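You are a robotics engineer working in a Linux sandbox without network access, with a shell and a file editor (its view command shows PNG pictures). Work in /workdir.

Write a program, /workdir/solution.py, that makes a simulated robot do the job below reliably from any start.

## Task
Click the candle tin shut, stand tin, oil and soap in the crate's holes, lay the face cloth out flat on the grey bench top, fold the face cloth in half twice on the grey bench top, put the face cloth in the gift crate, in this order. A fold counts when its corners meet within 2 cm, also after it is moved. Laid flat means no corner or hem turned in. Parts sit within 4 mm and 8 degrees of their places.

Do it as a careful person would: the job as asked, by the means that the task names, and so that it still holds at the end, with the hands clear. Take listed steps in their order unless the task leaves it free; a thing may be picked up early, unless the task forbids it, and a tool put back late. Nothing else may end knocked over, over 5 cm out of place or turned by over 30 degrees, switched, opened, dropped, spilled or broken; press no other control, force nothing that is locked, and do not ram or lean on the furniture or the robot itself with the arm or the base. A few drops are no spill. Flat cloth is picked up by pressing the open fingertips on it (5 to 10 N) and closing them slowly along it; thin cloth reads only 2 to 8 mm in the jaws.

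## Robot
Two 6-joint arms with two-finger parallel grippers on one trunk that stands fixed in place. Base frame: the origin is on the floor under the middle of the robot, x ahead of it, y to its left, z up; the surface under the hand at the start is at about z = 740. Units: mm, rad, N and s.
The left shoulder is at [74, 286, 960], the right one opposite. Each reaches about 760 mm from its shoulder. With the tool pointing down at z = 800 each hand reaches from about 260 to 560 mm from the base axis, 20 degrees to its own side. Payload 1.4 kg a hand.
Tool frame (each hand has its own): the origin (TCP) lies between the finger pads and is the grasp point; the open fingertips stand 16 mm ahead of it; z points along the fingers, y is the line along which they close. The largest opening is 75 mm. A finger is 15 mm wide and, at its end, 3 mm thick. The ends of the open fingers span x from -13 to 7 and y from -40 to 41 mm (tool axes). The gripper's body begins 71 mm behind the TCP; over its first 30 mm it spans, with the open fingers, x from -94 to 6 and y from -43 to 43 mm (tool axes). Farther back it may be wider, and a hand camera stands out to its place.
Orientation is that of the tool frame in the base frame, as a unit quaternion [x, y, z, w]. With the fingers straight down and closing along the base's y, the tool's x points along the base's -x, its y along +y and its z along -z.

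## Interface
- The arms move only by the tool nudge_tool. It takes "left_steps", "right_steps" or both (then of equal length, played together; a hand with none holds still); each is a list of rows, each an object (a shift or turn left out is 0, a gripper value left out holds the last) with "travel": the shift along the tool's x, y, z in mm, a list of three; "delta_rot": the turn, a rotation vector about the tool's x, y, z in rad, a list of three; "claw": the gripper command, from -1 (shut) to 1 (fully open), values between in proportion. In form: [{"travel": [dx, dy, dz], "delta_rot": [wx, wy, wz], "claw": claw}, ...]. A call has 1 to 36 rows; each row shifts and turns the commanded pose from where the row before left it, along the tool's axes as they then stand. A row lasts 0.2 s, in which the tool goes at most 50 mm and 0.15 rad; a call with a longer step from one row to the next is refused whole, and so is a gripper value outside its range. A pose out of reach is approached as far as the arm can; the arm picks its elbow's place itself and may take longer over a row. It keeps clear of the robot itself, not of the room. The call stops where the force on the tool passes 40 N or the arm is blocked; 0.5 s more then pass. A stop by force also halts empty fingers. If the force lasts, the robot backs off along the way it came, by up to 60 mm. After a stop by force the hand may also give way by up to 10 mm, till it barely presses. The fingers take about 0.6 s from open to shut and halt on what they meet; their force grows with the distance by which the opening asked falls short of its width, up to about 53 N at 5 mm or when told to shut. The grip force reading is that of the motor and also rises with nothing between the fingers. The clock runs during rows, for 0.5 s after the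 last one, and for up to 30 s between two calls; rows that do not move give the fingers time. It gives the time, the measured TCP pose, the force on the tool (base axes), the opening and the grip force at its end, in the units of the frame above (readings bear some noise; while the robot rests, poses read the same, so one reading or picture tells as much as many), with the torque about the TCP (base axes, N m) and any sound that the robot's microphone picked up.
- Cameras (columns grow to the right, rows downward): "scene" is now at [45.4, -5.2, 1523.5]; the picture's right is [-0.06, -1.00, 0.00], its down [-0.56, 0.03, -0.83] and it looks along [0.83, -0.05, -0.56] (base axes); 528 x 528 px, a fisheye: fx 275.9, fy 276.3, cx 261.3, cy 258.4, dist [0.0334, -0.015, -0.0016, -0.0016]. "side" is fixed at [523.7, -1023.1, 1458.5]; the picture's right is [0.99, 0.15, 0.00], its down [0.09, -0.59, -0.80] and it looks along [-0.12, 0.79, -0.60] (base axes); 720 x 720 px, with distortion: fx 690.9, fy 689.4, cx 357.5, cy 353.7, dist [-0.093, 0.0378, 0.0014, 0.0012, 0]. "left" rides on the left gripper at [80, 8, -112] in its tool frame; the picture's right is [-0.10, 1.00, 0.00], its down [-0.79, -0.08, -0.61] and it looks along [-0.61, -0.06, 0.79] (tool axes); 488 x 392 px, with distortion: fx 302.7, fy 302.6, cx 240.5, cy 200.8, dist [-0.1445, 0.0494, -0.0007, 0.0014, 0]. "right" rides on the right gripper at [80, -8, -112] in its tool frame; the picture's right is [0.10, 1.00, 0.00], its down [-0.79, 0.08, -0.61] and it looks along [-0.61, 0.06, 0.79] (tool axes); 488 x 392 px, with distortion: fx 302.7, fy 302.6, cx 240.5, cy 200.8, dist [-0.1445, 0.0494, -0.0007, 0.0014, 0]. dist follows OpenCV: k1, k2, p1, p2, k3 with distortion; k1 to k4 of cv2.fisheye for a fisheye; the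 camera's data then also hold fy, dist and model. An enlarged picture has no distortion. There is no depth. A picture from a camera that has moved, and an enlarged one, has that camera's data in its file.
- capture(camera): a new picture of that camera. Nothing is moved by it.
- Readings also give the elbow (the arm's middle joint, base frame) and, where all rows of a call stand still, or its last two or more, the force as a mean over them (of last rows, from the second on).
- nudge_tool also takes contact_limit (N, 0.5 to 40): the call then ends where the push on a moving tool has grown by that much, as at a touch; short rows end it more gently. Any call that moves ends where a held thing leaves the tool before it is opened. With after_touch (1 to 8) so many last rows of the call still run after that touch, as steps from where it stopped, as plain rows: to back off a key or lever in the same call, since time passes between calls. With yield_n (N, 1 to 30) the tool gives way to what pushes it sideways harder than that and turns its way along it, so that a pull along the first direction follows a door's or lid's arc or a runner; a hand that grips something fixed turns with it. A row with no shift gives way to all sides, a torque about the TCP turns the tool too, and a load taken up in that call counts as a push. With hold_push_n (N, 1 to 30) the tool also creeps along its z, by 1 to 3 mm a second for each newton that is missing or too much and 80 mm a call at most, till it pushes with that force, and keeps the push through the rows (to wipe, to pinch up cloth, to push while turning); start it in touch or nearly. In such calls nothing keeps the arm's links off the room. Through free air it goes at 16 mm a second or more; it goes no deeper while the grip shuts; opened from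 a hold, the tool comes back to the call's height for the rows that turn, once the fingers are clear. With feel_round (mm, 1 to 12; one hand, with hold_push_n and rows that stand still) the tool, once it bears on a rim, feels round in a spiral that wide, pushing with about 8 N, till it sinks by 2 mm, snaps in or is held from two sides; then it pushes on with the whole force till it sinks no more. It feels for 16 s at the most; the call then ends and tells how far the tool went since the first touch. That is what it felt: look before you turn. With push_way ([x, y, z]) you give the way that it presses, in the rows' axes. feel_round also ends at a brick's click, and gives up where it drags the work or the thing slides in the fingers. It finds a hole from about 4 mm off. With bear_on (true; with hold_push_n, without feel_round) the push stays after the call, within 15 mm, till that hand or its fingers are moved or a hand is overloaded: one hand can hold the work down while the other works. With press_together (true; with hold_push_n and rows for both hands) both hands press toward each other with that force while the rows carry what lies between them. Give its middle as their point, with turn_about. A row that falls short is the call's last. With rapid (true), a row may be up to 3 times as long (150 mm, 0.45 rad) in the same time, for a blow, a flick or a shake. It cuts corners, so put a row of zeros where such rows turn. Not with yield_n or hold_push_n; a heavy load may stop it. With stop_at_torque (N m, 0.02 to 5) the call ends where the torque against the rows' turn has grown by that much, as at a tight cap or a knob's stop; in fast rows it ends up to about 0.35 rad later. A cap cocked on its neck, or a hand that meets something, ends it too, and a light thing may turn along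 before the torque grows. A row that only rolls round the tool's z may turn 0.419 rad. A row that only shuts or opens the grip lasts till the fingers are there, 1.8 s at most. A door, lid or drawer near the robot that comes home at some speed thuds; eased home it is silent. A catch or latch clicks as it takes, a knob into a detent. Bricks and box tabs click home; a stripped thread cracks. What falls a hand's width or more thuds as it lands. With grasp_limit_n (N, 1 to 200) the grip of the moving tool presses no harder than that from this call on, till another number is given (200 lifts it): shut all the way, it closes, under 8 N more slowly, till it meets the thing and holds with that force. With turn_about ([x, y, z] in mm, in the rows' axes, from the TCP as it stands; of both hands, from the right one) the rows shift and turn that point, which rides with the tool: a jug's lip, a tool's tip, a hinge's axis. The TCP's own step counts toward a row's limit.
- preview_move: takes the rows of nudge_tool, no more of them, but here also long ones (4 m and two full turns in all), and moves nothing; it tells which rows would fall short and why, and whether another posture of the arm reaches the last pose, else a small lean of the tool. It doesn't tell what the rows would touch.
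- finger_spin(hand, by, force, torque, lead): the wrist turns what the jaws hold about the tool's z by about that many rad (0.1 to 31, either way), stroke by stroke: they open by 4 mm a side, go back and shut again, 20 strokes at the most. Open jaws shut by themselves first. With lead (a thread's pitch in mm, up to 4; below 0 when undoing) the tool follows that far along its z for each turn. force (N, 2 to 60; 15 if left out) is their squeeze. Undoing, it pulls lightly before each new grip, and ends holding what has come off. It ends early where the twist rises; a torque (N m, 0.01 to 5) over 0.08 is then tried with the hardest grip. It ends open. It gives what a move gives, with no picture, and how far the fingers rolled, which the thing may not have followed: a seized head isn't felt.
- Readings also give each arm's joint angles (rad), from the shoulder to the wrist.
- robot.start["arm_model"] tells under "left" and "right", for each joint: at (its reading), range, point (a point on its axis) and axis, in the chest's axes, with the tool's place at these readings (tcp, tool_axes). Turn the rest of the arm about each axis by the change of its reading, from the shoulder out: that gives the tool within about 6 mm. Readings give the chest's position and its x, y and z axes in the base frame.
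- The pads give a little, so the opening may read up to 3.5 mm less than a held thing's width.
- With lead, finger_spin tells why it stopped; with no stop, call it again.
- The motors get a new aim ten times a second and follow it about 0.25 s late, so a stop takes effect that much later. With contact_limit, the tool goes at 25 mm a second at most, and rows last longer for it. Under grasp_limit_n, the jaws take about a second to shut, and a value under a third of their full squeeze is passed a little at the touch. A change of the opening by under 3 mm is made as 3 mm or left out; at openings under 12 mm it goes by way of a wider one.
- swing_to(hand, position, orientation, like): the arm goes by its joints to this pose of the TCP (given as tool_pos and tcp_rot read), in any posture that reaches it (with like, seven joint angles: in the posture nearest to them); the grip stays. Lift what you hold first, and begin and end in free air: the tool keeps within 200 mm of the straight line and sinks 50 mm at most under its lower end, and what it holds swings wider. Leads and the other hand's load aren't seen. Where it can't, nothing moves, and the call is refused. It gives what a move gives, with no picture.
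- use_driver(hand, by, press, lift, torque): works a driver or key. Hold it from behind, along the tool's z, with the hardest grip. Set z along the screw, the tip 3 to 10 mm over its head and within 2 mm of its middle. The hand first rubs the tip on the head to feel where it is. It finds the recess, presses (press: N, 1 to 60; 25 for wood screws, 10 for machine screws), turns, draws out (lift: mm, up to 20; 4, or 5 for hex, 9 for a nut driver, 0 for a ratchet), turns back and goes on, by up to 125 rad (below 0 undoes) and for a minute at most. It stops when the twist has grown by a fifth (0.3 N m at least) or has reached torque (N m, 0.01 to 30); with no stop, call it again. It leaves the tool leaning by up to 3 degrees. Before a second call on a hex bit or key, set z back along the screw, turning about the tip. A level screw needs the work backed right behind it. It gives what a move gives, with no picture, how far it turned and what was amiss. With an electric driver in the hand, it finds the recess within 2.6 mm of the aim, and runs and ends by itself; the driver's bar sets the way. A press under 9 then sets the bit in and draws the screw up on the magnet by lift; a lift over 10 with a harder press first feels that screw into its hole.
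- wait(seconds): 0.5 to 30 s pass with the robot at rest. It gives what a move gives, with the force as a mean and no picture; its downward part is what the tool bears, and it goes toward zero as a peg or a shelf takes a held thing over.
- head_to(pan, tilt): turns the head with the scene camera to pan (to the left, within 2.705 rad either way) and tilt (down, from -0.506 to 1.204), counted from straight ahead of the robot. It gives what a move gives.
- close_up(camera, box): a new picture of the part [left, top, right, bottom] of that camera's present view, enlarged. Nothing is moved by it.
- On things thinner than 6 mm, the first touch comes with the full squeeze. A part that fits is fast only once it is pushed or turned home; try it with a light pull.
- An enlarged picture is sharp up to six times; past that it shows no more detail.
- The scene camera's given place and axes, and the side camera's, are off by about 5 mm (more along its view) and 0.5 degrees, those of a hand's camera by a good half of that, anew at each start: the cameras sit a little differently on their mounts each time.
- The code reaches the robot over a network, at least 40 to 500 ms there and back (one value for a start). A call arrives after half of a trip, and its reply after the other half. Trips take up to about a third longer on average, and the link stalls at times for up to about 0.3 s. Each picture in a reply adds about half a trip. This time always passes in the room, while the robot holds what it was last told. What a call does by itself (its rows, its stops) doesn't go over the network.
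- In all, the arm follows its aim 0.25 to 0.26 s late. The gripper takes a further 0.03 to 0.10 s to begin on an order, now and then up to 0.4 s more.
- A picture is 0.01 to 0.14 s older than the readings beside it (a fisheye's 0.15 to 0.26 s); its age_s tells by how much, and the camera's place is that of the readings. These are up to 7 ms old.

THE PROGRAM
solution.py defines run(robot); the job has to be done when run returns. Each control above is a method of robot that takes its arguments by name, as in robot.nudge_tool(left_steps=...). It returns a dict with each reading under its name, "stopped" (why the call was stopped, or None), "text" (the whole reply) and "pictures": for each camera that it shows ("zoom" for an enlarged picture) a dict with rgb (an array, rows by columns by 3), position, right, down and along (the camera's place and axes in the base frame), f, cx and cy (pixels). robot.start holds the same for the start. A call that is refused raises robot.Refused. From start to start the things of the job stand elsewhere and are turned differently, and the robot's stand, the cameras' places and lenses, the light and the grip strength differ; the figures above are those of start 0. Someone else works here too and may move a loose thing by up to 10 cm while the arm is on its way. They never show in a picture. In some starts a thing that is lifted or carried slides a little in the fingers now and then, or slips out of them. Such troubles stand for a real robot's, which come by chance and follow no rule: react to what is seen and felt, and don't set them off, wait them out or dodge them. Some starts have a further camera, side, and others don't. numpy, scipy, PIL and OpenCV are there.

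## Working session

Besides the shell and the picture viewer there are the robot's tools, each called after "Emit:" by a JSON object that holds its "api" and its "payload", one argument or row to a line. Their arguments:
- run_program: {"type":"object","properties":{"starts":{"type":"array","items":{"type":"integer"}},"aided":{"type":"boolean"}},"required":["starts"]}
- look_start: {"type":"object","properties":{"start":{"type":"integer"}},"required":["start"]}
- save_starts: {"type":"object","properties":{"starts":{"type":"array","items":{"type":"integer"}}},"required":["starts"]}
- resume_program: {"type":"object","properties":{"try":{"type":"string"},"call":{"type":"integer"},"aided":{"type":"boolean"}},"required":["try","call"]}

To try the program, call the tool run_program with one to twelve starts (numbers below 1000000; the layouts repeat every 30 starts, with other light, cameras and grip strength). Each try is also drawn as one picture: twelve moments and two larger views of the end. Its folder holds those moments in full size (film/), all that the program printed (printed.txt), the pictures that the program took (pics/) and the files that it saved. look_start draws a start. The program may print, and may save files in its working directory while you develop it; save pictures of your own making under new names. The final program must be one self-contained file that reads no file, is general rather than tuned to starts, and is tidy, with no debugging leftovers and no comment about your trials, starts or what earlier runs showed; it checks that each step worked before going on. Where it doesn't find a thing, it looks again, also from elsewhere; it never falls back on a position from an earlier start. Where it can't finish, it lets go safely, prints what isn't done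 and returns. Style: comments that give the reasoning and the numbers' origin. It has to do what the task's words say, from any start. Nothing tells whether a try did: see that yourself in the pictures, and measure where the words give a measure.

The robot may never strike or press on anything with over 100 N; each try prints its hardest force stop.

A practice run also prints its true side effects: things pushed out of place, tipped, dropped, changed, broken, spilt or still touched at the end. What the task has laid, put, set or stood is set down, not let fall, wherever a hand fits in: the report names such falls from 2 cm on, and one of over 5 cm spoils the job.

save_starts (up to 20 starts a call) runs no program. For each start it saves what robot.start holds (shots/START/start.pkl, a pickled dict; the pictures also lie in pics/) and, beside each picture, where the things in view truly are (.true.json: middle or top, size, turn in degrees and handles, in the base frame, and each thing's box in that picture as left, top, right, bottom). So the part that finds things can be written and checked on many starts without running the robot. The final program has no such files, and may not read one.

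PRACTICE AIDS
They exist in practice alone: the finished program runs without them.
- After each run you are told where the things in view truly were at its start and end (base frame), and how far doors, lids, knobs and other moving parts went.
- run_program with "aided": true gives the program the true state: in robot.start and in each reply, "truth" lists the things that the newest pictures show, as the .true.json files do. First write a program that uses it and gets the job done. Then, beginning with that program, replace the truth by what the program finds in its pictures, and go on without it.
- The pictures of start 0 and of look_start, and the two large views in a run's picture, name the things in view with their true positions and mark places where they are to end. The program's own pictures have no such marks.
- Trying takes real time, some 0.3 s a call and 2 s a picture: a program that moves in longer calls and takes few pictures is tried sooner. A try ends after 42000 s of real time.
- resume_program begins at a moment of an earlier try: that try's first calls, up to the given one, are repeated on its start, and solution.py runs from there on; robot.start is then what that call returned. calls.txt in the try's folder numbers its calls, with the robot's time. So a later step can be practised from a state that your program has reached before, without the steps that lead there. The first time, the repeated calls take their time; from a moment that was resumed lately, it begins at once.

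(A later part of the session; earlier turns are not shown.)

```bash
cd /workdir; for s in 318 309 319; do echo == $s; cut -c1-220 runs/042_start$s/log.txt | awk '{k=$0; sub(/^[^a-zA-Z]*/,"",k); if(k!=p) print; p=k}' | head -70; done
```

```text
== 318
   5.6 adjust: cost 0.51 of 42
  12.7 sight left [ 303.3  324.6 1099.5] [-72.4  33.9  21.7] crate [672.4  11.5 735.1] [-157.4    0.6] 0.83 [1. 1.]
  12.7 adjust: cost 2.93 of 54
  16.9 sight left [ 507.3   92.  1023.8] [-41.4  24.5   7.5] crate [681.4  17.3 744.7] [-156.6    0.5] 0.92 [1. 1.]
  16.9 adjust: cost 5.30 of 66
  20.4 sight left [ 359.7  153.6 1019.3] [-10.   30.9 -20.3] crate [681.5  12.4 739.6] [-156.7    0.2] 0.84 [1. 1.]
  20.4 adjust: cost 6.22 of 78
  24.1 sight left [ 389.1  -87.3 1079.7] [ 15.1  30.7 -22.8] crate [681.   12.9 740.4] [-156.6    0.4] 0.91 [1. 0.]
  24.1 adjust: cost 7.71 of 87
  27.4 sight left [ 253.3   42.7 1040. ] [ 23.8  32.2 -17.5] crate [679.9  11.9 739.2] [-156.8    0.2] 0.85 [1. 1.]
  27.4 adjust: cost 8.81 of 99
  36.1 sight right [ 382.3 -445.5 1112.5] [22.3 42.2  1.7] crate [647.6  -0.7 700. ] [-153.3    4.4] 0.84 [1. 1.]
  36.1 adjust: cost 16.74 of 111
  40.7 sight right [ 525.2 -140.7 1068.4] [ 62.   32.  -18.1] crate [683.2  17.3 745.6] [-156.9    0.6] 0.94 [1. 1.]
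  40.7 adjust: cost 18.90 of 123
  44.2 sight right [ 312.2 -174.4 1033.6] [ 9.3 40.3  6.4] crate [680.2  18.4 739.1] [-156.6    0.5] 0.85 [1. 1.]
  44.2 adjust: cost 20.48 of 135
  48.0 sight right [ 443.2   12.9 1068. ] [-24.5  24.8  19.7] crate [681.5  16.4 739.8] [-156.6    0.2] 0.92 [1. 1.]
  48.0 adjust: cost 21.16 of 147
  51.7 sight right [ 195.1  -88.9 1102.4] [-21.   33.8  22. ] crate [679.5  18.7 738.3] [-156.6    0.4] 0.86 [1. 1.]
  51.7 adjust: cost 22.78 of 159
  57.0 crate [681.8  17.5 740. ] [-156.6    0. ] 0.92 moved [0.2 0.1]
  57.0 CHECKPOINT cal1 call 52
  57.0 crate [681.8  17.5 740. ] [-156.6    0. ] 0.92 moved [-0. -0.]
  57.0 locate oil [421.5  45.3 740. ] [0.2 0. ] score 0.61 share 0.60
  57.0 locate oil [454.   40.3 753.8] [-45.  90. 180.] score 0.81 share 0.00
  57.0 locate soap [ 663.2 -419.5  740. ] [45.1  0. ] score 0.79 share 0.24
  57.0 locate soap [ 745.3 -255.4  740. ] [-17.3   0. ] score 0.96 share 0.86
  57.0 locate open tin [369.  -62.8 740. ] [-1.4  0. ] score 1.07 share 0.53
  57.0 locate lid [370.3 -62.6 740. ] [0.4 0. ] score 0.54 share 0.27
  57.0 locate lid [ 538.3 -173.3  740. ] [0.5 0. ] score 1.12 share 0.79
  57.0 transfer lid right [ 538.3 -173.3  758.5] [-89.5   0.    0. ] -> [369.  -62.8 798.5] [-1.4 -0.   0. ] 0.00
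  65.2 locate lid [ 533.  -174.4  740. ] [3.1 0. ] score 1.12 share 0.69
  70.0 gripped lid 55.10 off [-1.3 -0.6 -1.1] [ 1.2 -0.6  1.7]
  72.5 hold lid 0.81 shift [ 0.3  1.4 -0.2] lean 0.70 [0.1 0.1 0.3]
  77.0 hold lid 0.85 shift [-0.3 -0.2  0.2] lean 0.47 [0.2 0.1 0.3]
  77.0 locate open tin [366.2 -63.3 739.7] [-2.8  0. ] score 1.10 share 0.53
  77.0 seat open tin 0.81 shift [-2.8 -0.4 -0.3] [-1.4  0. ]
  85.9 entered lid 4 [-0.3  6.9  5.7] [1.3 1.8 2.4] 0.82 [-2.2 -0.8  4.7]
  88.4 pushed 11 [ 0.1 -0.5 -0.9] [ 0.6  1.1 12.1] 
  91.0 pushed 19 [-0.3  0.4 -2. ] [ 2.6  0.8 19. ] snap
  93.0 pushed 1.00 [0.2 0.5 1.8] [-1.2 -1.6  2.4] snap
 100.9 crate [681.8  17.5 740. ] [-156.6    0. ] 0.93 moved [0. 0.]
 100.9 locate oil [421.5  45.3 740. ] [0.2 0. ] score 0.59 share 0.60
 100.9 locate oil [454.1  39.9 753.8] [-45.  90. 180.] score 0.81 share 0.00
 100.9 transfer tin right [364.4 -62.7 794.8] [-1.4 30.9  0. ] -> [611.4 -78.3 799.8] [23.4 30.9  0. ] 0.82
 107.4 locate tin [370.6 -61.8 741.4] [-0.7  0. ] score 1.08 share 0.60
 111.8 gripped tin 55.10 off [ 2. -1. -1.] [-1.5 -1.4  0.4]
 114.3 hold tin 0.62 shift [ 0.   0.2 -0.1] lean 1.38 [0.1 0.  0.1]
 117.8 hold tin 0.69 shift [0.2 0.3 0.8] lean 0.17 [0.1 0.1 0.1]
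 117.8 seat crate 0.89 shift [-1.9  1.4  0.4] [0.1 0.3]
 121.6 seat crate 0.82 shift [-1.7  1.4  0.6] [0.2 0.2]
 121.6   aim [3.  1.5 0.9] 0.23
 129.0 entered tin 4 [ 0.1  9.1 -0.2] [ 0.3 -0.5  0.7] 0.29 [1.7 1.2 3.2]
 132.9 seated tin 0.67 [-1.  -0.7  1.7] 0.37
 138.8 crate [681.5  17.2 740. ] [-156.7    0. ] 0.93 moved [-0.4 -0.3]
 138.8 locate oil [421.5  45.3 740. ] [0.2 0. ] score 0.68 share 0.64
 138.8 locate oil [454.3  40.2 753.8] [-45.  90. 180.] score 0.81 share 0.00
 138.8 transfer oil right [420.3  40.8 792.8] [75.2 30.9  0. ] -> [584.5 -16.9 797.8] [23.3 30.9  0. ] 0.57
 146.3 locate oil [418.7  48.7 741.1] [0.2 0. ] score 0.82 share 0.63
 152.8 gripped oil 26.80 off [ 0.6  1.1 -1.3] [-2.  -2.2  0. ]
 155.3 hold oil 0.82 shift [-0.2  0.2  0.9] lean 0.36 [1.  0.1 0.4]
 158.9 hold oil 0.79 shift [0.6 0.3 0.6] lean 0.32 [1.  0.1 0.4]
 158.9 seat crate 0.93 shift [-2.   1.6  0.3] [0.1 0.4]
 163.0 seat crate 0.83 shift [-1.   1.3  1.1] [0.  0.3]
 163.0   aim [3.2 0.8 1.4] -0.86
 170.6 entered oil 4 [-0.8 11.9  1.4] [ 0.5 -1.   0.2] 0.37 [-2.9 -1.2  0.7]
 175.0 seated oil 0.74 [-0.8  1.9  0.1] 0.26
 181.1 crate [680.8  16.9 740. ] [-156.7    0. ] 0.92 moved [-0.7 -0.3]
 181.1 transfer soap right [ 735.6 -252.4  775. ] [-17.3  52.7   0. ] -> [342.2 -45.  775. ] [42.1 52.7  0. ] 1.69
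== 309
   5.8 adjust: cost 0.06 of 42
  13.4 sight left [ 491.1  106.  1068.1] [-101.8   40.4   19.5] crate [ 650.2 -481.9  737.8] [10.2  2.3] 0.84 [1. 1.]
  13.4 adjust: cost 3.53 of 54
  17.3 sight left [ 280.3  128.1 1102. ] [-83.9  32.1  22.4] crate [ 675.5 -472.3  733.2] [13.8  0.5] 0.83 [1. 1.]
  17.3 adjust: cost 5.26 of 66
  21.0 sight left [ 401.8  -74.3 1005.8] [-38.9  43.9 -19.1] crate [ 677.4 -479.2  744.2] [13.9  0.5] 0.79 [1. 1.]
  21.0 adjust: cost 6.82 of 78
  24.4 sight left [ 319.  -107.9 1116.4] [-56.1  41.1   9. ] crate [ 677.7 -477.9  741.2] [14.   0.2] 0.85 [1. 1.]
  24.4 adjust: cost 7.71 of 90
  28.3 sight left [ 170.6 -128.8 1084. ] [ -2.1  34.4 -21.8] crate [ 675.3 -478.9  740.6] [13.8  0.1] 0.82 [1. 1.]
  28.3 adjust: cost 8.36 of 102
  38.6 sight right [ 288.9 -526.6 1041.1] [ 33.6  32.1 -17.8] crate [ 676.4 -498.8  749.3] [8.6 2. ] 0.56 [1. 1.]
  38.6 adjust: cost 16.73 of 114
  43.0 sight right [ 420.2 -491.   970.8] [-18.6  41.3 -12. ] crate [ 672.  -465.8  722. ] [16.1  2.7] 0.89 [1. 1.]
  43.0 adjust: cost 61.66 of 126
  46.9 sight right [ 539.  -442.7 1020.8] [-32.   25.    6.7] crate [ 671.5 -476.1  735.1] [13.9  0.5] 0.92 [1. 1.]
  46.9 adjust: cost 66.15 of 138
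  51.0 sight right [ 552.7 -153.6 1054.8] [-62.6  34.7  17.9] crate [ 667.7 -481.8  737.6] [13.4  0.2] 0.89 [1. 1.]
  51.0 adjust: cost 67.72 of 150
  55.1 sight right [ 285.1 -228.5 1078.2] [-38.1  41.7   6.7] crate [ 669.7 -480.   739.2] [13.8  0.3] 0.84 [1. 1.]
  55.1 adjust: cost 69.70 of 162
  58.2 adjust: cost 68.56 of 150
  58.2 adjust: cost 68.79 of 150
  58.2 adjust: cost 69.12 of 150
  58.2 adjust: cost 69.10 of 150
  58.2 adjust: cost 69.04 of 150
  58.2 adjust: cost 15.06 of 150
  58.2 adjust: cost 61.99 of 150
  58.2 adjust: cost 67.98 of 150
  58.2 adjust: cost 68.78 of 150
  58.2 adjust: cost 67.72 of 150
  58.2 adjust: cost 15.06 of 150
  61.5 crate [ 669.2 -482.4  740. ] [13.5  0. ] 0.88 moved [-0.  0.]
  61.5 CHECKPOINT cal1 call 52
  61.5 crate [ 669.2 -482.4  740. ] [13.5  0. ] 0.88 moved [-0. -0.]
  61.5 locate oil [ 452.3 -294.6  740. ] [-0.1  0. ] score 1.02 share 0.45
  61.5 locate oil [ 435.5 -282.4  753.8] [-106.2   90.    71.4] score 0.73 share 0.24
  61.5 locate soap [ 398.  -610.8  740. ] [38.6  0. ] score 1.13 share 0.75
  61.5 locate open tin [ 433.9 -378.4  740. ] [3.5 0. ] score 0.58 share 0.24
  61.5 locate lid [ 454.9 -397.2  740. ] [-1.1  0. ] score 1.13 share 0.73
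  61.5 locate open tin [ 503.  -185.4  740. ] [-0.7  0. ] score 1.10 share 0.61
  61.5 transfer oil right [ 452.3 -294.6  792. ] [-0.1  0.   0. ] -> [ 342.8 -300.8  792. ] [-0.2  0.   0. ] 0.05
  70.0 locate oil [ 446.4 -295.1  740.5] [-0.2  0. ] score 0.91 share 0.48
  76.5 gripped oil 26.50 off [ 0.6  0.4 -1.2] [-1.8  1.3  1.3]
  79.1 hold oil 0.46 shift [0.1 0.4 0.3] lean 0.06 [1.3 0.2 1.7]
  81.8 hold oil 0.41 shift [-0.7  0.4 -0.3] lean 0.12 [1.3 0.2 1.7]
  86.0 pushed 2.00 [-0.5 -0.3 -4. ] [-0.5  0.   0. ] 
  93.0 crate [ 669.2 -482.4  740. ] [13.5  0. ] 0.88 moved [ 0. -0.]
  93.0 trouble no hand can move the open tin
  93.0 crate [ 669.2 -482.4  740. ] [13.5  0. ] 0.88 moved [-0.  0.]
  93.0 CLOTH area 0.29 sides [251.  97. 177.  83.] true 0.25 [103. 158. 221.  19.] 811.00
  93.0 carry [('right', [45.0, 0.0])] [ 420.8 -212.4  740. ] [42.6  0. ] -> [333.8 144.8 740. ] [-26.5   0. ] 1.77 rows 72
 106.2 pinch 0 36.00 right [ 423.5 -213.4  759.2] [87.8 -0.8 -0.5] off [ 2.8 -1.2  3.2] w 4.50 [-0.5  1.2  8.1]
 136.4 crate [ 669.2 -482.4  740. ] [13.5  0. ] 0.88 moved [0. 0.]
 136.4 transfer lid right [ 454.9 -397.2  758.5] [-1.1  0.  -0. ] -> [ 503.  -185.4  798.5] [89.3  0.  -0. ] 0.00
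 141.7 locate lid [ 449.3 -397.9  740.8] [-0.1  0. ] score 1.16 share 0.78
 146.8 gripped lid 55.20 off [ 0.6  1.  -0.5] [ 2.9 -1.   2.7]
 149.4 hold lid 0.77 shift [ 0.1  0.6 -0.3] lean 0.03 [0.1 0.1 0.3]
 154.1 hold lid 0.79 shift [-0.2  1.9 -1.5] lean 0.25 [0.1 0.2 0.3]
 154.1 locate open tin [ 496.7 -186.2  737.5] [1.2 0. ] score 1.10 share 0.44
 154.1 seat open tin 0.77 shift [-6.3 -0.8 -2.5] [1.9 0. ]
 163.2 entered lid 4 [ 0.2  2.3 -8.6] [3.7 0.3 2. ] 0.97 [2.  1.3 5.4]
 165.8 pushed 11 [ 0.1 -0.2 -1.7] [ 0.5  2.3 12.6] 
 168.4 pushed 19 [-0.4  0.4 -3.6] [-0.3  2.2 20. ] snap
 170.4 pushed 1.00 [ 0.3 -0.3  3.8] [0.5 2.  2.9] snap
 179.5 crate [ 669.2 -482.4  740. ] [13.5  0. ] 0.88 moved [ 0. -0.]
 179.5 drag right [ 517.5 -445.4  781. ] [-76.5   0.    0. ] [ 669.2 -482.4  740. ] [13.5  0. ] -> [ 480.3 -398.6  740. ] [23.7  0. ] 1.11
 186.7 seat crate 0.95 shift [-3.5 -1.9 -1. ] [-0.2  0.3]
 192.9 wall 5.80 [ 1.2 -0.4  1.9]
 197.6 dragged 5.80 [ 5.6 -2.5  6.5] [ 484.8 -402.7  742.6] [23.3  1. ]
== 319
   7.2 adjust: cost 0.21 of 42
  15.6 sight left [ 352.9  499.6 1030.9] [-55.4  31.   22.5] crate [543.3 301.9 726.4] [-62.    2.7] 0.89 [0. 1.]
  15.6 adjust: cost 1.85 of 51
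  21.2 sight left [ 270.1  404.  1021.4] [ 2.2 35.6  6.5] crate [550.5 298.1 735.1] [-58.6   0.7] 0.91 [1. 1.]
  21.2 adjust: cost 3.10 of 63
  26.1 sight left [ 411.6  312.9 1077. ] [-2.1 22.3 11.4] crate [554.  299.7 737.3] [-58.    0.5] 0.97 [1. 1.]
  26.1 adjust: cost 6.69 of 75
  31.1 sight left [339.  251.  961.2] [ 38.4  35.1 -19.7] crate [554.6 298.2 740.2] [-58.2   0.4] 0.90 [1. 1.]
  31.1 adjust: cost 8.31 of 87
  36.1 sight left [ 392.    99.1 1004.3] [ 68.6  38.1 -19. ] crate [551.6 301.3 737.4] [-57.9   0.6] 0.93 [1. 1.]
  36.1 adjust: cost 11.49 of 99
  48.3 sight right [ 274.1 -169.9 1090.1] [88.7 35.1 -8.7] crate [532.7 327.  741.9] [-58.7   5.3] 0.80 [1. 0.]
  48.3 adjust: cost 13.59 of 108
  53.7 sight right [ 343.9 -109.2 1069.5] [ 51.   44.9 -13.2] crate [567.2 293.2 737.9] [-58.4   0.5] 0.85 [1. 1.]
  53.7 adjust: cost 17.39 of 120
  58.7 sight right [ 412.7  -10.  1105.3] [ 78.9  29.1 -16.4] crate [556.9 302.6 741.5] [-57.9   0.5] 0.91 [1. 1.]
  58.7 adjust: cost 19.37 of 132
  64.0 sight right [ 223.8  157.8 1055.4] [38.3 36.4 -6.4] crate [558.4 300.8 742.1] [-58.3   0.5] 0.88 [1. 1.]
  64.0 adjust: cost 21.60 of 144
  69.5 sight right [ 135.   -34.4 1102.6] [18.6 38.  19.2] crate [556.5 300.9 739.2] [-58.1   0.4] 0.83 [1. 1.]
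  69.5 adjust: cost 22.60 of 156
  76.7 crate [558.6 301.7 740. ] [-58.   0.] 0.92 moved [0.1 0. ]
  76.7 CHECKPOINT cal1 call 52
  76.7 crate [558.7 301.8 740. ] [-58.   0.] 0.92 moved [0.1 0.1]
  76.7 locate oil [611.3  22.  740. ] [0. 0.] score 1.00 share 0.52
  76.7 locate soap [685.8  71.  740. ] [22.6  0. ] score 1.11 share 0.76
  76.7 locate open tin [444.5 103.3 740. ] [0.8 0. ] score 1.13 share 0.49
  76.7 locate lid [445.7 103.8 740. ] [0.8 0. ] score 0.68 share 0.25
  76.7 locate lid [305. 258. 740.] [-0.5  0. ] score 1.16 share 0.69
  76.7 transfer lid left [305.  258.  758.5] [-105.5   -0.     0. ] -> [444.5 103.3 798.5] [30.8 -0.  -0. ] 0.00
  90.2 locate lid [301.6 255.7 739.9] [-0.3  0. ] score 0.97 share 0.67
  96.7 gripped lid 55.20 off [-0.8 -1.1 -0.2] [-0.7  0.2  0. ]
  99.9 hold lid 0.82 shift [1.1 1.8 0.8] lean 0.78 [0.1 0.1 0.2]
 106.7 hold lid 0.75 shift [-0.2  0.2 -0.3] lean 0.76 [0.2 0.1 0.3]
 106.7 locate open tin [441.4 101.5 737.2] [2.3 0. ] score 1.10 share 0.46
 106.7 seat open tin 0.78 shift [-3.  -1.8 -2.8] [1.5 0. ]
 117.2 entered lid 4 [ 0.1  4.7 -7.6] [ 0.5 -1.7  3.6] 0.60 [-2.3  0.8  3.6]
 120.1 pushed 11 [-0.4 -0.3 -1.3] [ 0.7  0.8 11.5] 
 123.0 pushed 19 [ 0.   0.2 -2.3] [ 2.5  1.  19.5] snap
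 125.2 pushed 1.00 [ 0.6 -0.5  2.5] [0.7 0.3 2.1] snap
 134.3 crate [558.7 301.8 740. ] [-58.   0.] 0.93 moved [0. 0.]
 134.3 transfer tin left [439.8 103.2 794.8] [ 0.8 30.9 -0. ] -> [657.  251.5 799.8] [-13.   30.9   0. ] 0.58
 141.5 locate tin [445.1  98.4 740.5] [1.4 0. ] score 1.10 share 0.55
 148.5 gripped tin 54.90 off [-1.2  0.1 -0.9] [ 1.  -1.2  0.6]
 151.7 hold tin 0.74 shift [-0.8 -0.4  0.4] lean 0.94 [0.1 0.1 0.1]
 156.4 hold tin 0.81 shift [ 0.3  0.6 -0. ] lean 0.28 [0.1 0.1 0.1]
 156.4 seat crate 0.91 shift [-0.4 -2.4 -1.4] [0.2 0.4]
 162.2 seat crate 0.95 shift [-0.4 -3.2 -1. ] [-0.2  0.6]
 162.2   aim [1.3 0.8 4.3] 0.93
 170.3 entered tin 4 [-0.9  9.   1.6] [-0.6 -0.5  0.4] 0.82 [1.9 0.4 3.7]
 175.2 seated tin 0.87 [-2.9  2.9  1.7] 0.88
 181.9 crate [557.  301.2 740. ] [-58.4   0. ] 0.93 moved [-1.6 -0.6]
 181.9 transfer oil left [605.   22.  792.4] [ 0.  37.2 -0. ] -> [350.7 181.2 792.4] [-22.2  37.2   0. ] 0.89
 190.8 locate oil [610.1  20.1 740.9] [-0.2  0. ] score 0.99 share 0.42
 198.6 gripped oil 26.60 off [-0.7  0.3 -1.2] [-0.9  0.6  0.2]
 201.7 hold oil 0.79 shift [-0.6 -0.6  0.4] lean 0.55 [0.9 0.1 0.3]
 206.4 hold oil 0.77 shift [-0.7  0.4 -0.4] lean 0.28 [0.9 0.1 0.3]
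 211.5 pushed 2.00 [ -2.    1.8 -10. ] [ 0.2 -0.4  0.1] snap
 220.3 crate [556.7 301.  740. ] [-58.4   0. ] 0.95 moved [-0.3 -0.2]
 220.3 transfer oil left [351.4 182.1 793.1] [-22.6  24.1   0. ] -> [600.5 216.6 798.1] [-58.4  24.1   0. ] 0.42
 227.6 locate oil [355.1 180.2 740. ] [-23.1   0. ] score 0.94 share 0.45
 235.3 gripped oil 26.60 off [ 1.8 -0.7 -0.4] [-0.2  0.1 -0.4]
 238.5 hold oil 0.71 shift [-1.  -0.5  0. ] lean 0.81 [1.3 0.1 0.8]
 242.9 hold oil 0.73 shift [0.5 0.5 0.2] lean 0.22 [1.3 0.1 0.8]
 242.9 seat crate 0.92 shift [-2.6 -2.9 -1.6] [0.  0.7]
 248.8 seat crate 0.92 shift [-1.7 -4.2 -1.9] [-0.2  0.8]
 248.8   aim [1.3 0.6 1. ] 0.84
 257.1 entered oil 4 [-5.   7.4 10.5] [-1.5  0.4 -0. ] 1.25 [2.5 0.6 4.2]
 262.1 seated oil 0.64 [1.4 0.4 0.2] 1.04
 269.2 crate [555.6 301.1 740. ] [-58.4   0. ] 0.94 moved [-1.2  0.1]
```

```bash
cd /workdir; f(){ cut -c1-230 runs/042_start$1/log.txt | awk '{k=$0; sub(/^[^a-zA-Z]*/,"",k); if(k!=p) print; p=k}' | grep -v -e "^ *[0-9.]* crate \[" -e " hold " -e "seat crate" | sed -n "$2"; }; echo 318; f 318 '46,110p' | awk '!s[substr($0,8)]++'; echo 309; f 309 '56,120p'| awk '!s[substr($0,8)]++'
```

```text
318
 132.9 seated tin 0.67 [-1.  -0.7  1.7] 0.37
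 138.8 locate oil [421.5  45.3 740. ] [0.2 0. ] score 0.68 share 0.64
 138.8 locate oil [454.3  40.2 753.8] [-45.  90. 180.] score 0.81 share 0.00
 138.8 transfer oil right [420.3  40.8 792.8] [75.2 30.9  0. ] -> [584.5 -16.9 797.8] [23.3 30.9  0. ] 0.57
 146.3 locate oil [418.7  48.7 741.1] [0.2 0. ] score 0.82 share 0.63
 152.8 gripped oil 26.80 off [ 0.6  1.1 -1.3] [-2.  -2.2  0. ]
 163.0   aim [3.2 0.8 1.4] -0.86
 170.6 entered oil 4 [-0.8 11.9  1.4] [ 0.5 -1.   0.2] 0.37 [-2.9 -1.2  0.7]
 175.0 seated oil 0.74 [-0.8  1.9  0.1] 0.26
 181.1 transfer soap right [ 735.6 -252.4  775. ] [-17.3  52.7   0. ] -> [342.2 -45.  775. ] [42.1 52.7  0. ] 1.69
 187.8 locate soap [ 743.2 -258.7  740.5] [-17.7   0. ] score 1.01 share 0.78
 193.3 gripped soap 33.10 off [-0.7 -0.5 -1.4] [2.9 0.5 1.4]
 205.5 pushed 2.00 [ 1.5  1.6 -6. ] [-0.4 -0.3  3.9] snap
 213.9 transfer soap left [354.9 -33.1 777.3] [-137.7   30.9    0. ] -> [563.1  43.1 782.3] [-66.7  30.9   0. ] 0.84
 222.8 locate soap [346.7 -38.  741.2] [43.  0.] score 1.07 share 0.64
 228.3 gripped soap 33.20 off [ 0.6 -0.7 -1.2] [ 2.4 -1.1  1.8]
 238.8   aim [ 0.4 -3.1  0.8] -2.54
 241.7   aim [ 1.3 -0.6  2. ] 0.12
 249.3 entered soap 3 [-4.4  6.2  7.9] [ 6.1 -1.5 17.6] 1.06 [ 3.2 -1.   3. ]
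 255.9   aim [ 0.9 -0.4 -5.5] 0.10
 263.5 entered soap 3 [-3.  -6.6  6.8] [-1.4  1.   4.5] 0.19 [-3.8  1.   3.9]
 268.8 seated soap 0.77 [2.7 0.7 1.8] 0.33
 276.7 CHECKPOINT filled2 call 195
 276.7 FILLED 1006.00
 276.7 room inf 3.00
 276.7 drag right [587.   84.2 780.8] [23.4 43.   0. ] [680.9  16.9 740. ] [-156.6    0. ] -> [ 629.3 -152.4  740. ] [-138.9    0. ] 8.73
 294.3 wall 5.70 [-2.7 -2.4  0.5]
 298.5 dragged 5.70 [ 2.3  1.2 -0.1] [ 628.2 -148.9  738.4] [-138.2    0.2]
 306.6 room 7.67 5.25
 306.6 CYCLE 1109.81
 306.6 CLOTH area 0.27 sides [ 85. 246.  99. 185.] true 0.28 [101. 158. 228.  17.] 810.00
 306.6 corner [453.2  59.6] 0.67 True
 306.6 carry [('left', [180.0, 0.0])] [437.   83.6 740. ] [124.2   0. ] -> [382.7 -34.4 740. ] [84.2  0. ] 0.34 rows 62
 325.7 pinch 0 36.00 left [436.   84.4 758.5] [-55.9  -0.2  -0.2] off [-1.   0.7  2.5] w 4.00 [-2.4  0.8  8.2]
 350.9 CLOTH area 0.46 sides [ 45. 375.   4. 373.] true 0.47 [217. 224. 282. 186.] 772.00
 350.9 hem [390.5 -55.8] [486.9 211.3] -0.74 True
 350.9 carry [('right', [180.0, 0.0]), ('left', [-90.0, 0.0])] [427.6  83.8 740. ] [158.6   0. ] -> [549.8  44.8 740. ] [131.4   0. ] 3.26 rows 50
 360.2    gather stop: stopped in row 7 (right hand): the held thing left the tool; the commanded pose is now the measured  ['[384.7 -22.4 763.5] [-21.5  -1.1   0.4]', '[467.  190.2 762. ] [68.6 -1.   0.5]']
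 371.4 pinch 0 33.00 right [385.6 -20.3 761.4] [-21.6  -1.3   1.3] off [0.2 4.6 5.4] w 0.00 [1.8 0.7 9.6]
 371.4 pinch 0 33.00 left [464.1 190.  759.8] [68.3 -1.4  1.1] off [-6.4 -2.2  3.8] w 3.60 [-1.2  1.8 10.2]
 381.6 pinch 1 38.00 right [387.1 -18.3 761.7] [-21.5  -0.8   1.4] off [1.8 6.5 5.7] w 6.30 [ 0.  -1.3  9.7]
 403.5 CLOTH area 0.91 sides [299. 246. 282. 291.] true 0.90 [298. 241. 288. 297.] 763.00
 403.5 turn over [457.7 340.2] [266.4 108.4] 1.88 True
 403.5 carry [('left', [90.0, 0.0]), ('right', [90.0, 0.0])] [372.1 216.  740. ] [-39.5   0. ] -> [544.6  61.9 740. ] [-36.4   0. ] 3.12 rows 47
 403.5 trouble no clear way for the arms
 403.5 CLOTH area 0.91 sides [298. 247. 283. 291.] true 0.90 [298. 241. 288. 297.] 763.00
 403.5 turn over [457.7 340.3] [266.7 108.3] 1.55 True
 403.5 carry [('left', [90.0, 0.0]), ('right', [90.0, 0.0])] [372.2 216.  740. ] [-39.5   0. ] -> [544.6  61.9 740. ] [-36.4   0. ] 3.12 rows 47
 403.5 CLOTH area 0.91 sides [299. 246. 281. 293.] true 0.90 [298. 241. 288. 297.] 763.00
 403.5 turn over [458.1 340.3] [266.8 107.7] 1.80 True
 403.5 carry [('left', [90.0, 0.0]), ('right', [90.0, 0.0])] [372.5 215.7 740. ] [-39.4   0. ] -> [544.6  61.9 740. ] [-36.4   0. ] 3.12 rows 47
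 403.5 CLOTH area 0.91 sides [299. 247. 281. 292.] true 0.90 [298. 241. 288. 297.] 763.00
 403.5 turn over [458.2 340.3] [266.7 108.7] 2.40 True
 403.5 carry [('left', [90.0, 0.0]), ('right', [90.0, 0.0])] [372.4 216.2 740. ] [-39.6   0. ] -> [544.6  61.9 740. ] [-36.4   0. ] 3.12 rows 47
 403.5 CLOTH area 0.91 sides [299. 245. 281. 293.] true 0.90 [298. 241. 288. 297.] 763.00
 403.5 turn over [655.6 120.8] [457.6 340.5] 2.05 False
 403.5 hem [655.6 120.8] [457.6 340.5] 2.05 False
 403.5 turn over [457.6 340.5] [266.7 108.6] 1.97 True
 403.5 carry [('left', [90.0, 0.0]), ('right', [90.0, 0.0])] [372.2 216.3 740. ] [-39.4   0. ] -> [544.6  61.9 740. ] [-36.4   0. ] 3.12 rows 47
 403.5 CLOTH area 0.91 sides [298. 247. 281. 293.] true 0.90 [298. 241. 288. 297.] 763.00
 403.5 turn over [655.6 121. ] [457.7 340.6] 1.79 False
309
 170.4 pushed 1.00 [ 0.3 -0.3  3.8] [0.5 2.  2.9] snap
 179.5 drag right [ 517.5 -445.4  781. ] [-76.5   0.    0. ] [ 669.2 -482.4  740. ] [13.5  0. ] -> [ 480.3 -398.6  740. ] [23.7  0. ] 1.11
 192.9 wall 5.80 [ 1.2 -0.4  1.9]
 197.6 dragged 5.80 [ 5.6 -2.5  6.5] [ 484.8 -402.7  742.6] [23.3  1. ]
 203.8 transfer tin right [ 501.8 -185.4  794.7] [-0.7  8.6  0. ] -> [ 552.4 -307.   799.7] [-21.6   8.6   0. ] 0.16
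 209.9 locate tin [ 502.4 -186.9  739.9] [0.2 0. ] score 1.16 share 0.61
 215.3 gripped tin 55.00 off [ 0.7  1.4 -1.8] [1.7 1.2 2. ]
 224.8   aim [ 3.3 -2.9  0.7] -2.82
 227.7   aim [ 3.5 -2.9  1. ] -2.84
 230.7   aim [ 3.8 -0.4  2.2] -0.34
 238.4 entered tin 4 [-0.7  8.3  3.3] [-0.5  1.4  0.7] 0.13 [ 3.4 -0.2  3.7]
 242.8 seated tin 0.74 [0.4 1.4 2.8] 0.30
 247.8 transfer oil right [ 343.4 -300.3  792. ] [0.1 0.  0. ] -> [ 580.3 -368.9  797. ] [113.4   0.    0. ] 0.30
 253.0 locate oil [ 343.9 -300.6  740.9] [0.1 0. ] score 0.95 share 0.47
 259.4 gripped oil 26.50 off [ 0.2  0.7 -1.3] [ 0.6 -0.1  2.9]
 261.1    stop: stopped in row 4 (right hand): the held thing left the tool; the commanded pose is now the [('right', 0, '[ 342.9 -301.1  841. ] [-0.2  0.   0. ]', [-0.01, 0.328, 0.0, 2.023, 0.757, 1.552, 0.08], np.float64(36.3456
 262.7 trouble the oil slipped out of the fingers
 266.8 locate oil [ 324.4 -259.9  740. ] [-0.  0.] score 0.80 share 0.17
 266.8 locate oil [ 349.5 -286.9  753.8] [104.2  90.   14.5] score 0.93 share 0.52
 266.8 transfer oil right [ 325.6 -243.4  765. ] [118.7 -32.7   0. ] -> [ 338.2 -285.9  789.7] [64.9 57.3  0. ] 1.28
 276.2 locate oil [ 341.7 -291.6  754.7] [120.6  90.   -2.2] score 0.97 share 0.53
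 283.1 gripped oil 0.00 off [-1.2  0.9 -1.3] [-0.5 -0.5 -0.3]
 286.4 trouble the oil is not squarely in the fingers
 293.4 locate oil [ 403.  -281.7  740. ] [-0.  0.] score 0.64 share 0.10
 293.4 locate oil [ 402.8 -295.7  753.8] [-107.2   90.   177.6] score 0.83 share 0.13
 293.4 in hole oil 0.21 0.01 [13.9  2.8  0. ]
 299.4 locate oil [ 397.7 -287.6  740. ] [0. 0.] score 0.58 share 0.04
 299.4 locate oil [ 397.8 -298.8  753.8] [58.9 90.   1.6] score 0.84 share 0.44
 299.4 trouble no hand can move the oil
 303.4 drag right [ 346.1 -354.8  781. ] [23.4  0.   0. ] [ 487.5 -401.4  740. ] [23.4  0. ] -> [ 645.  -471.6  740. ] [14.8  0. ] 1.62
 327.7 wall 5.80 [ 0.8 -1.3  2.2]
 331.9 dragged 5.80 [-5.9  1.  -2.8] [ 644.  -472.2  739.1] [14.6  0.5]
 339.3 drag right [ 509.1 -402.5  781. ] [15.  0.  0.] [ 642.2 -469.3  740. ] [15.  0.] -> [ 646.5 -472.8  740. ] [13.7  0. ] 1.14
 350.7 wall 5.80 [ 1.2 -1.1  1.4]
 352.5 dragged 5.80 [-4.8  1.1  0. ] [ 645.7 -472.6  739. ] [13.9  0.5]
 359.8 drag right [ 514.5 -402.5  781. ] [14.4  0.   0. ] [ 646.7 -470.8  740. ] [14.4  0. ] -> [ 651.4 -474.7  740. ] [10.1  0. ] 1.17
 371.2 wall 5.80 [ 0.1 -0.4 -0.9]
 373.0 dragged 5.80 [-3.6  2.1  0. ] [ 652.4 -473.6  740. ] [10.3  0.1]
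```

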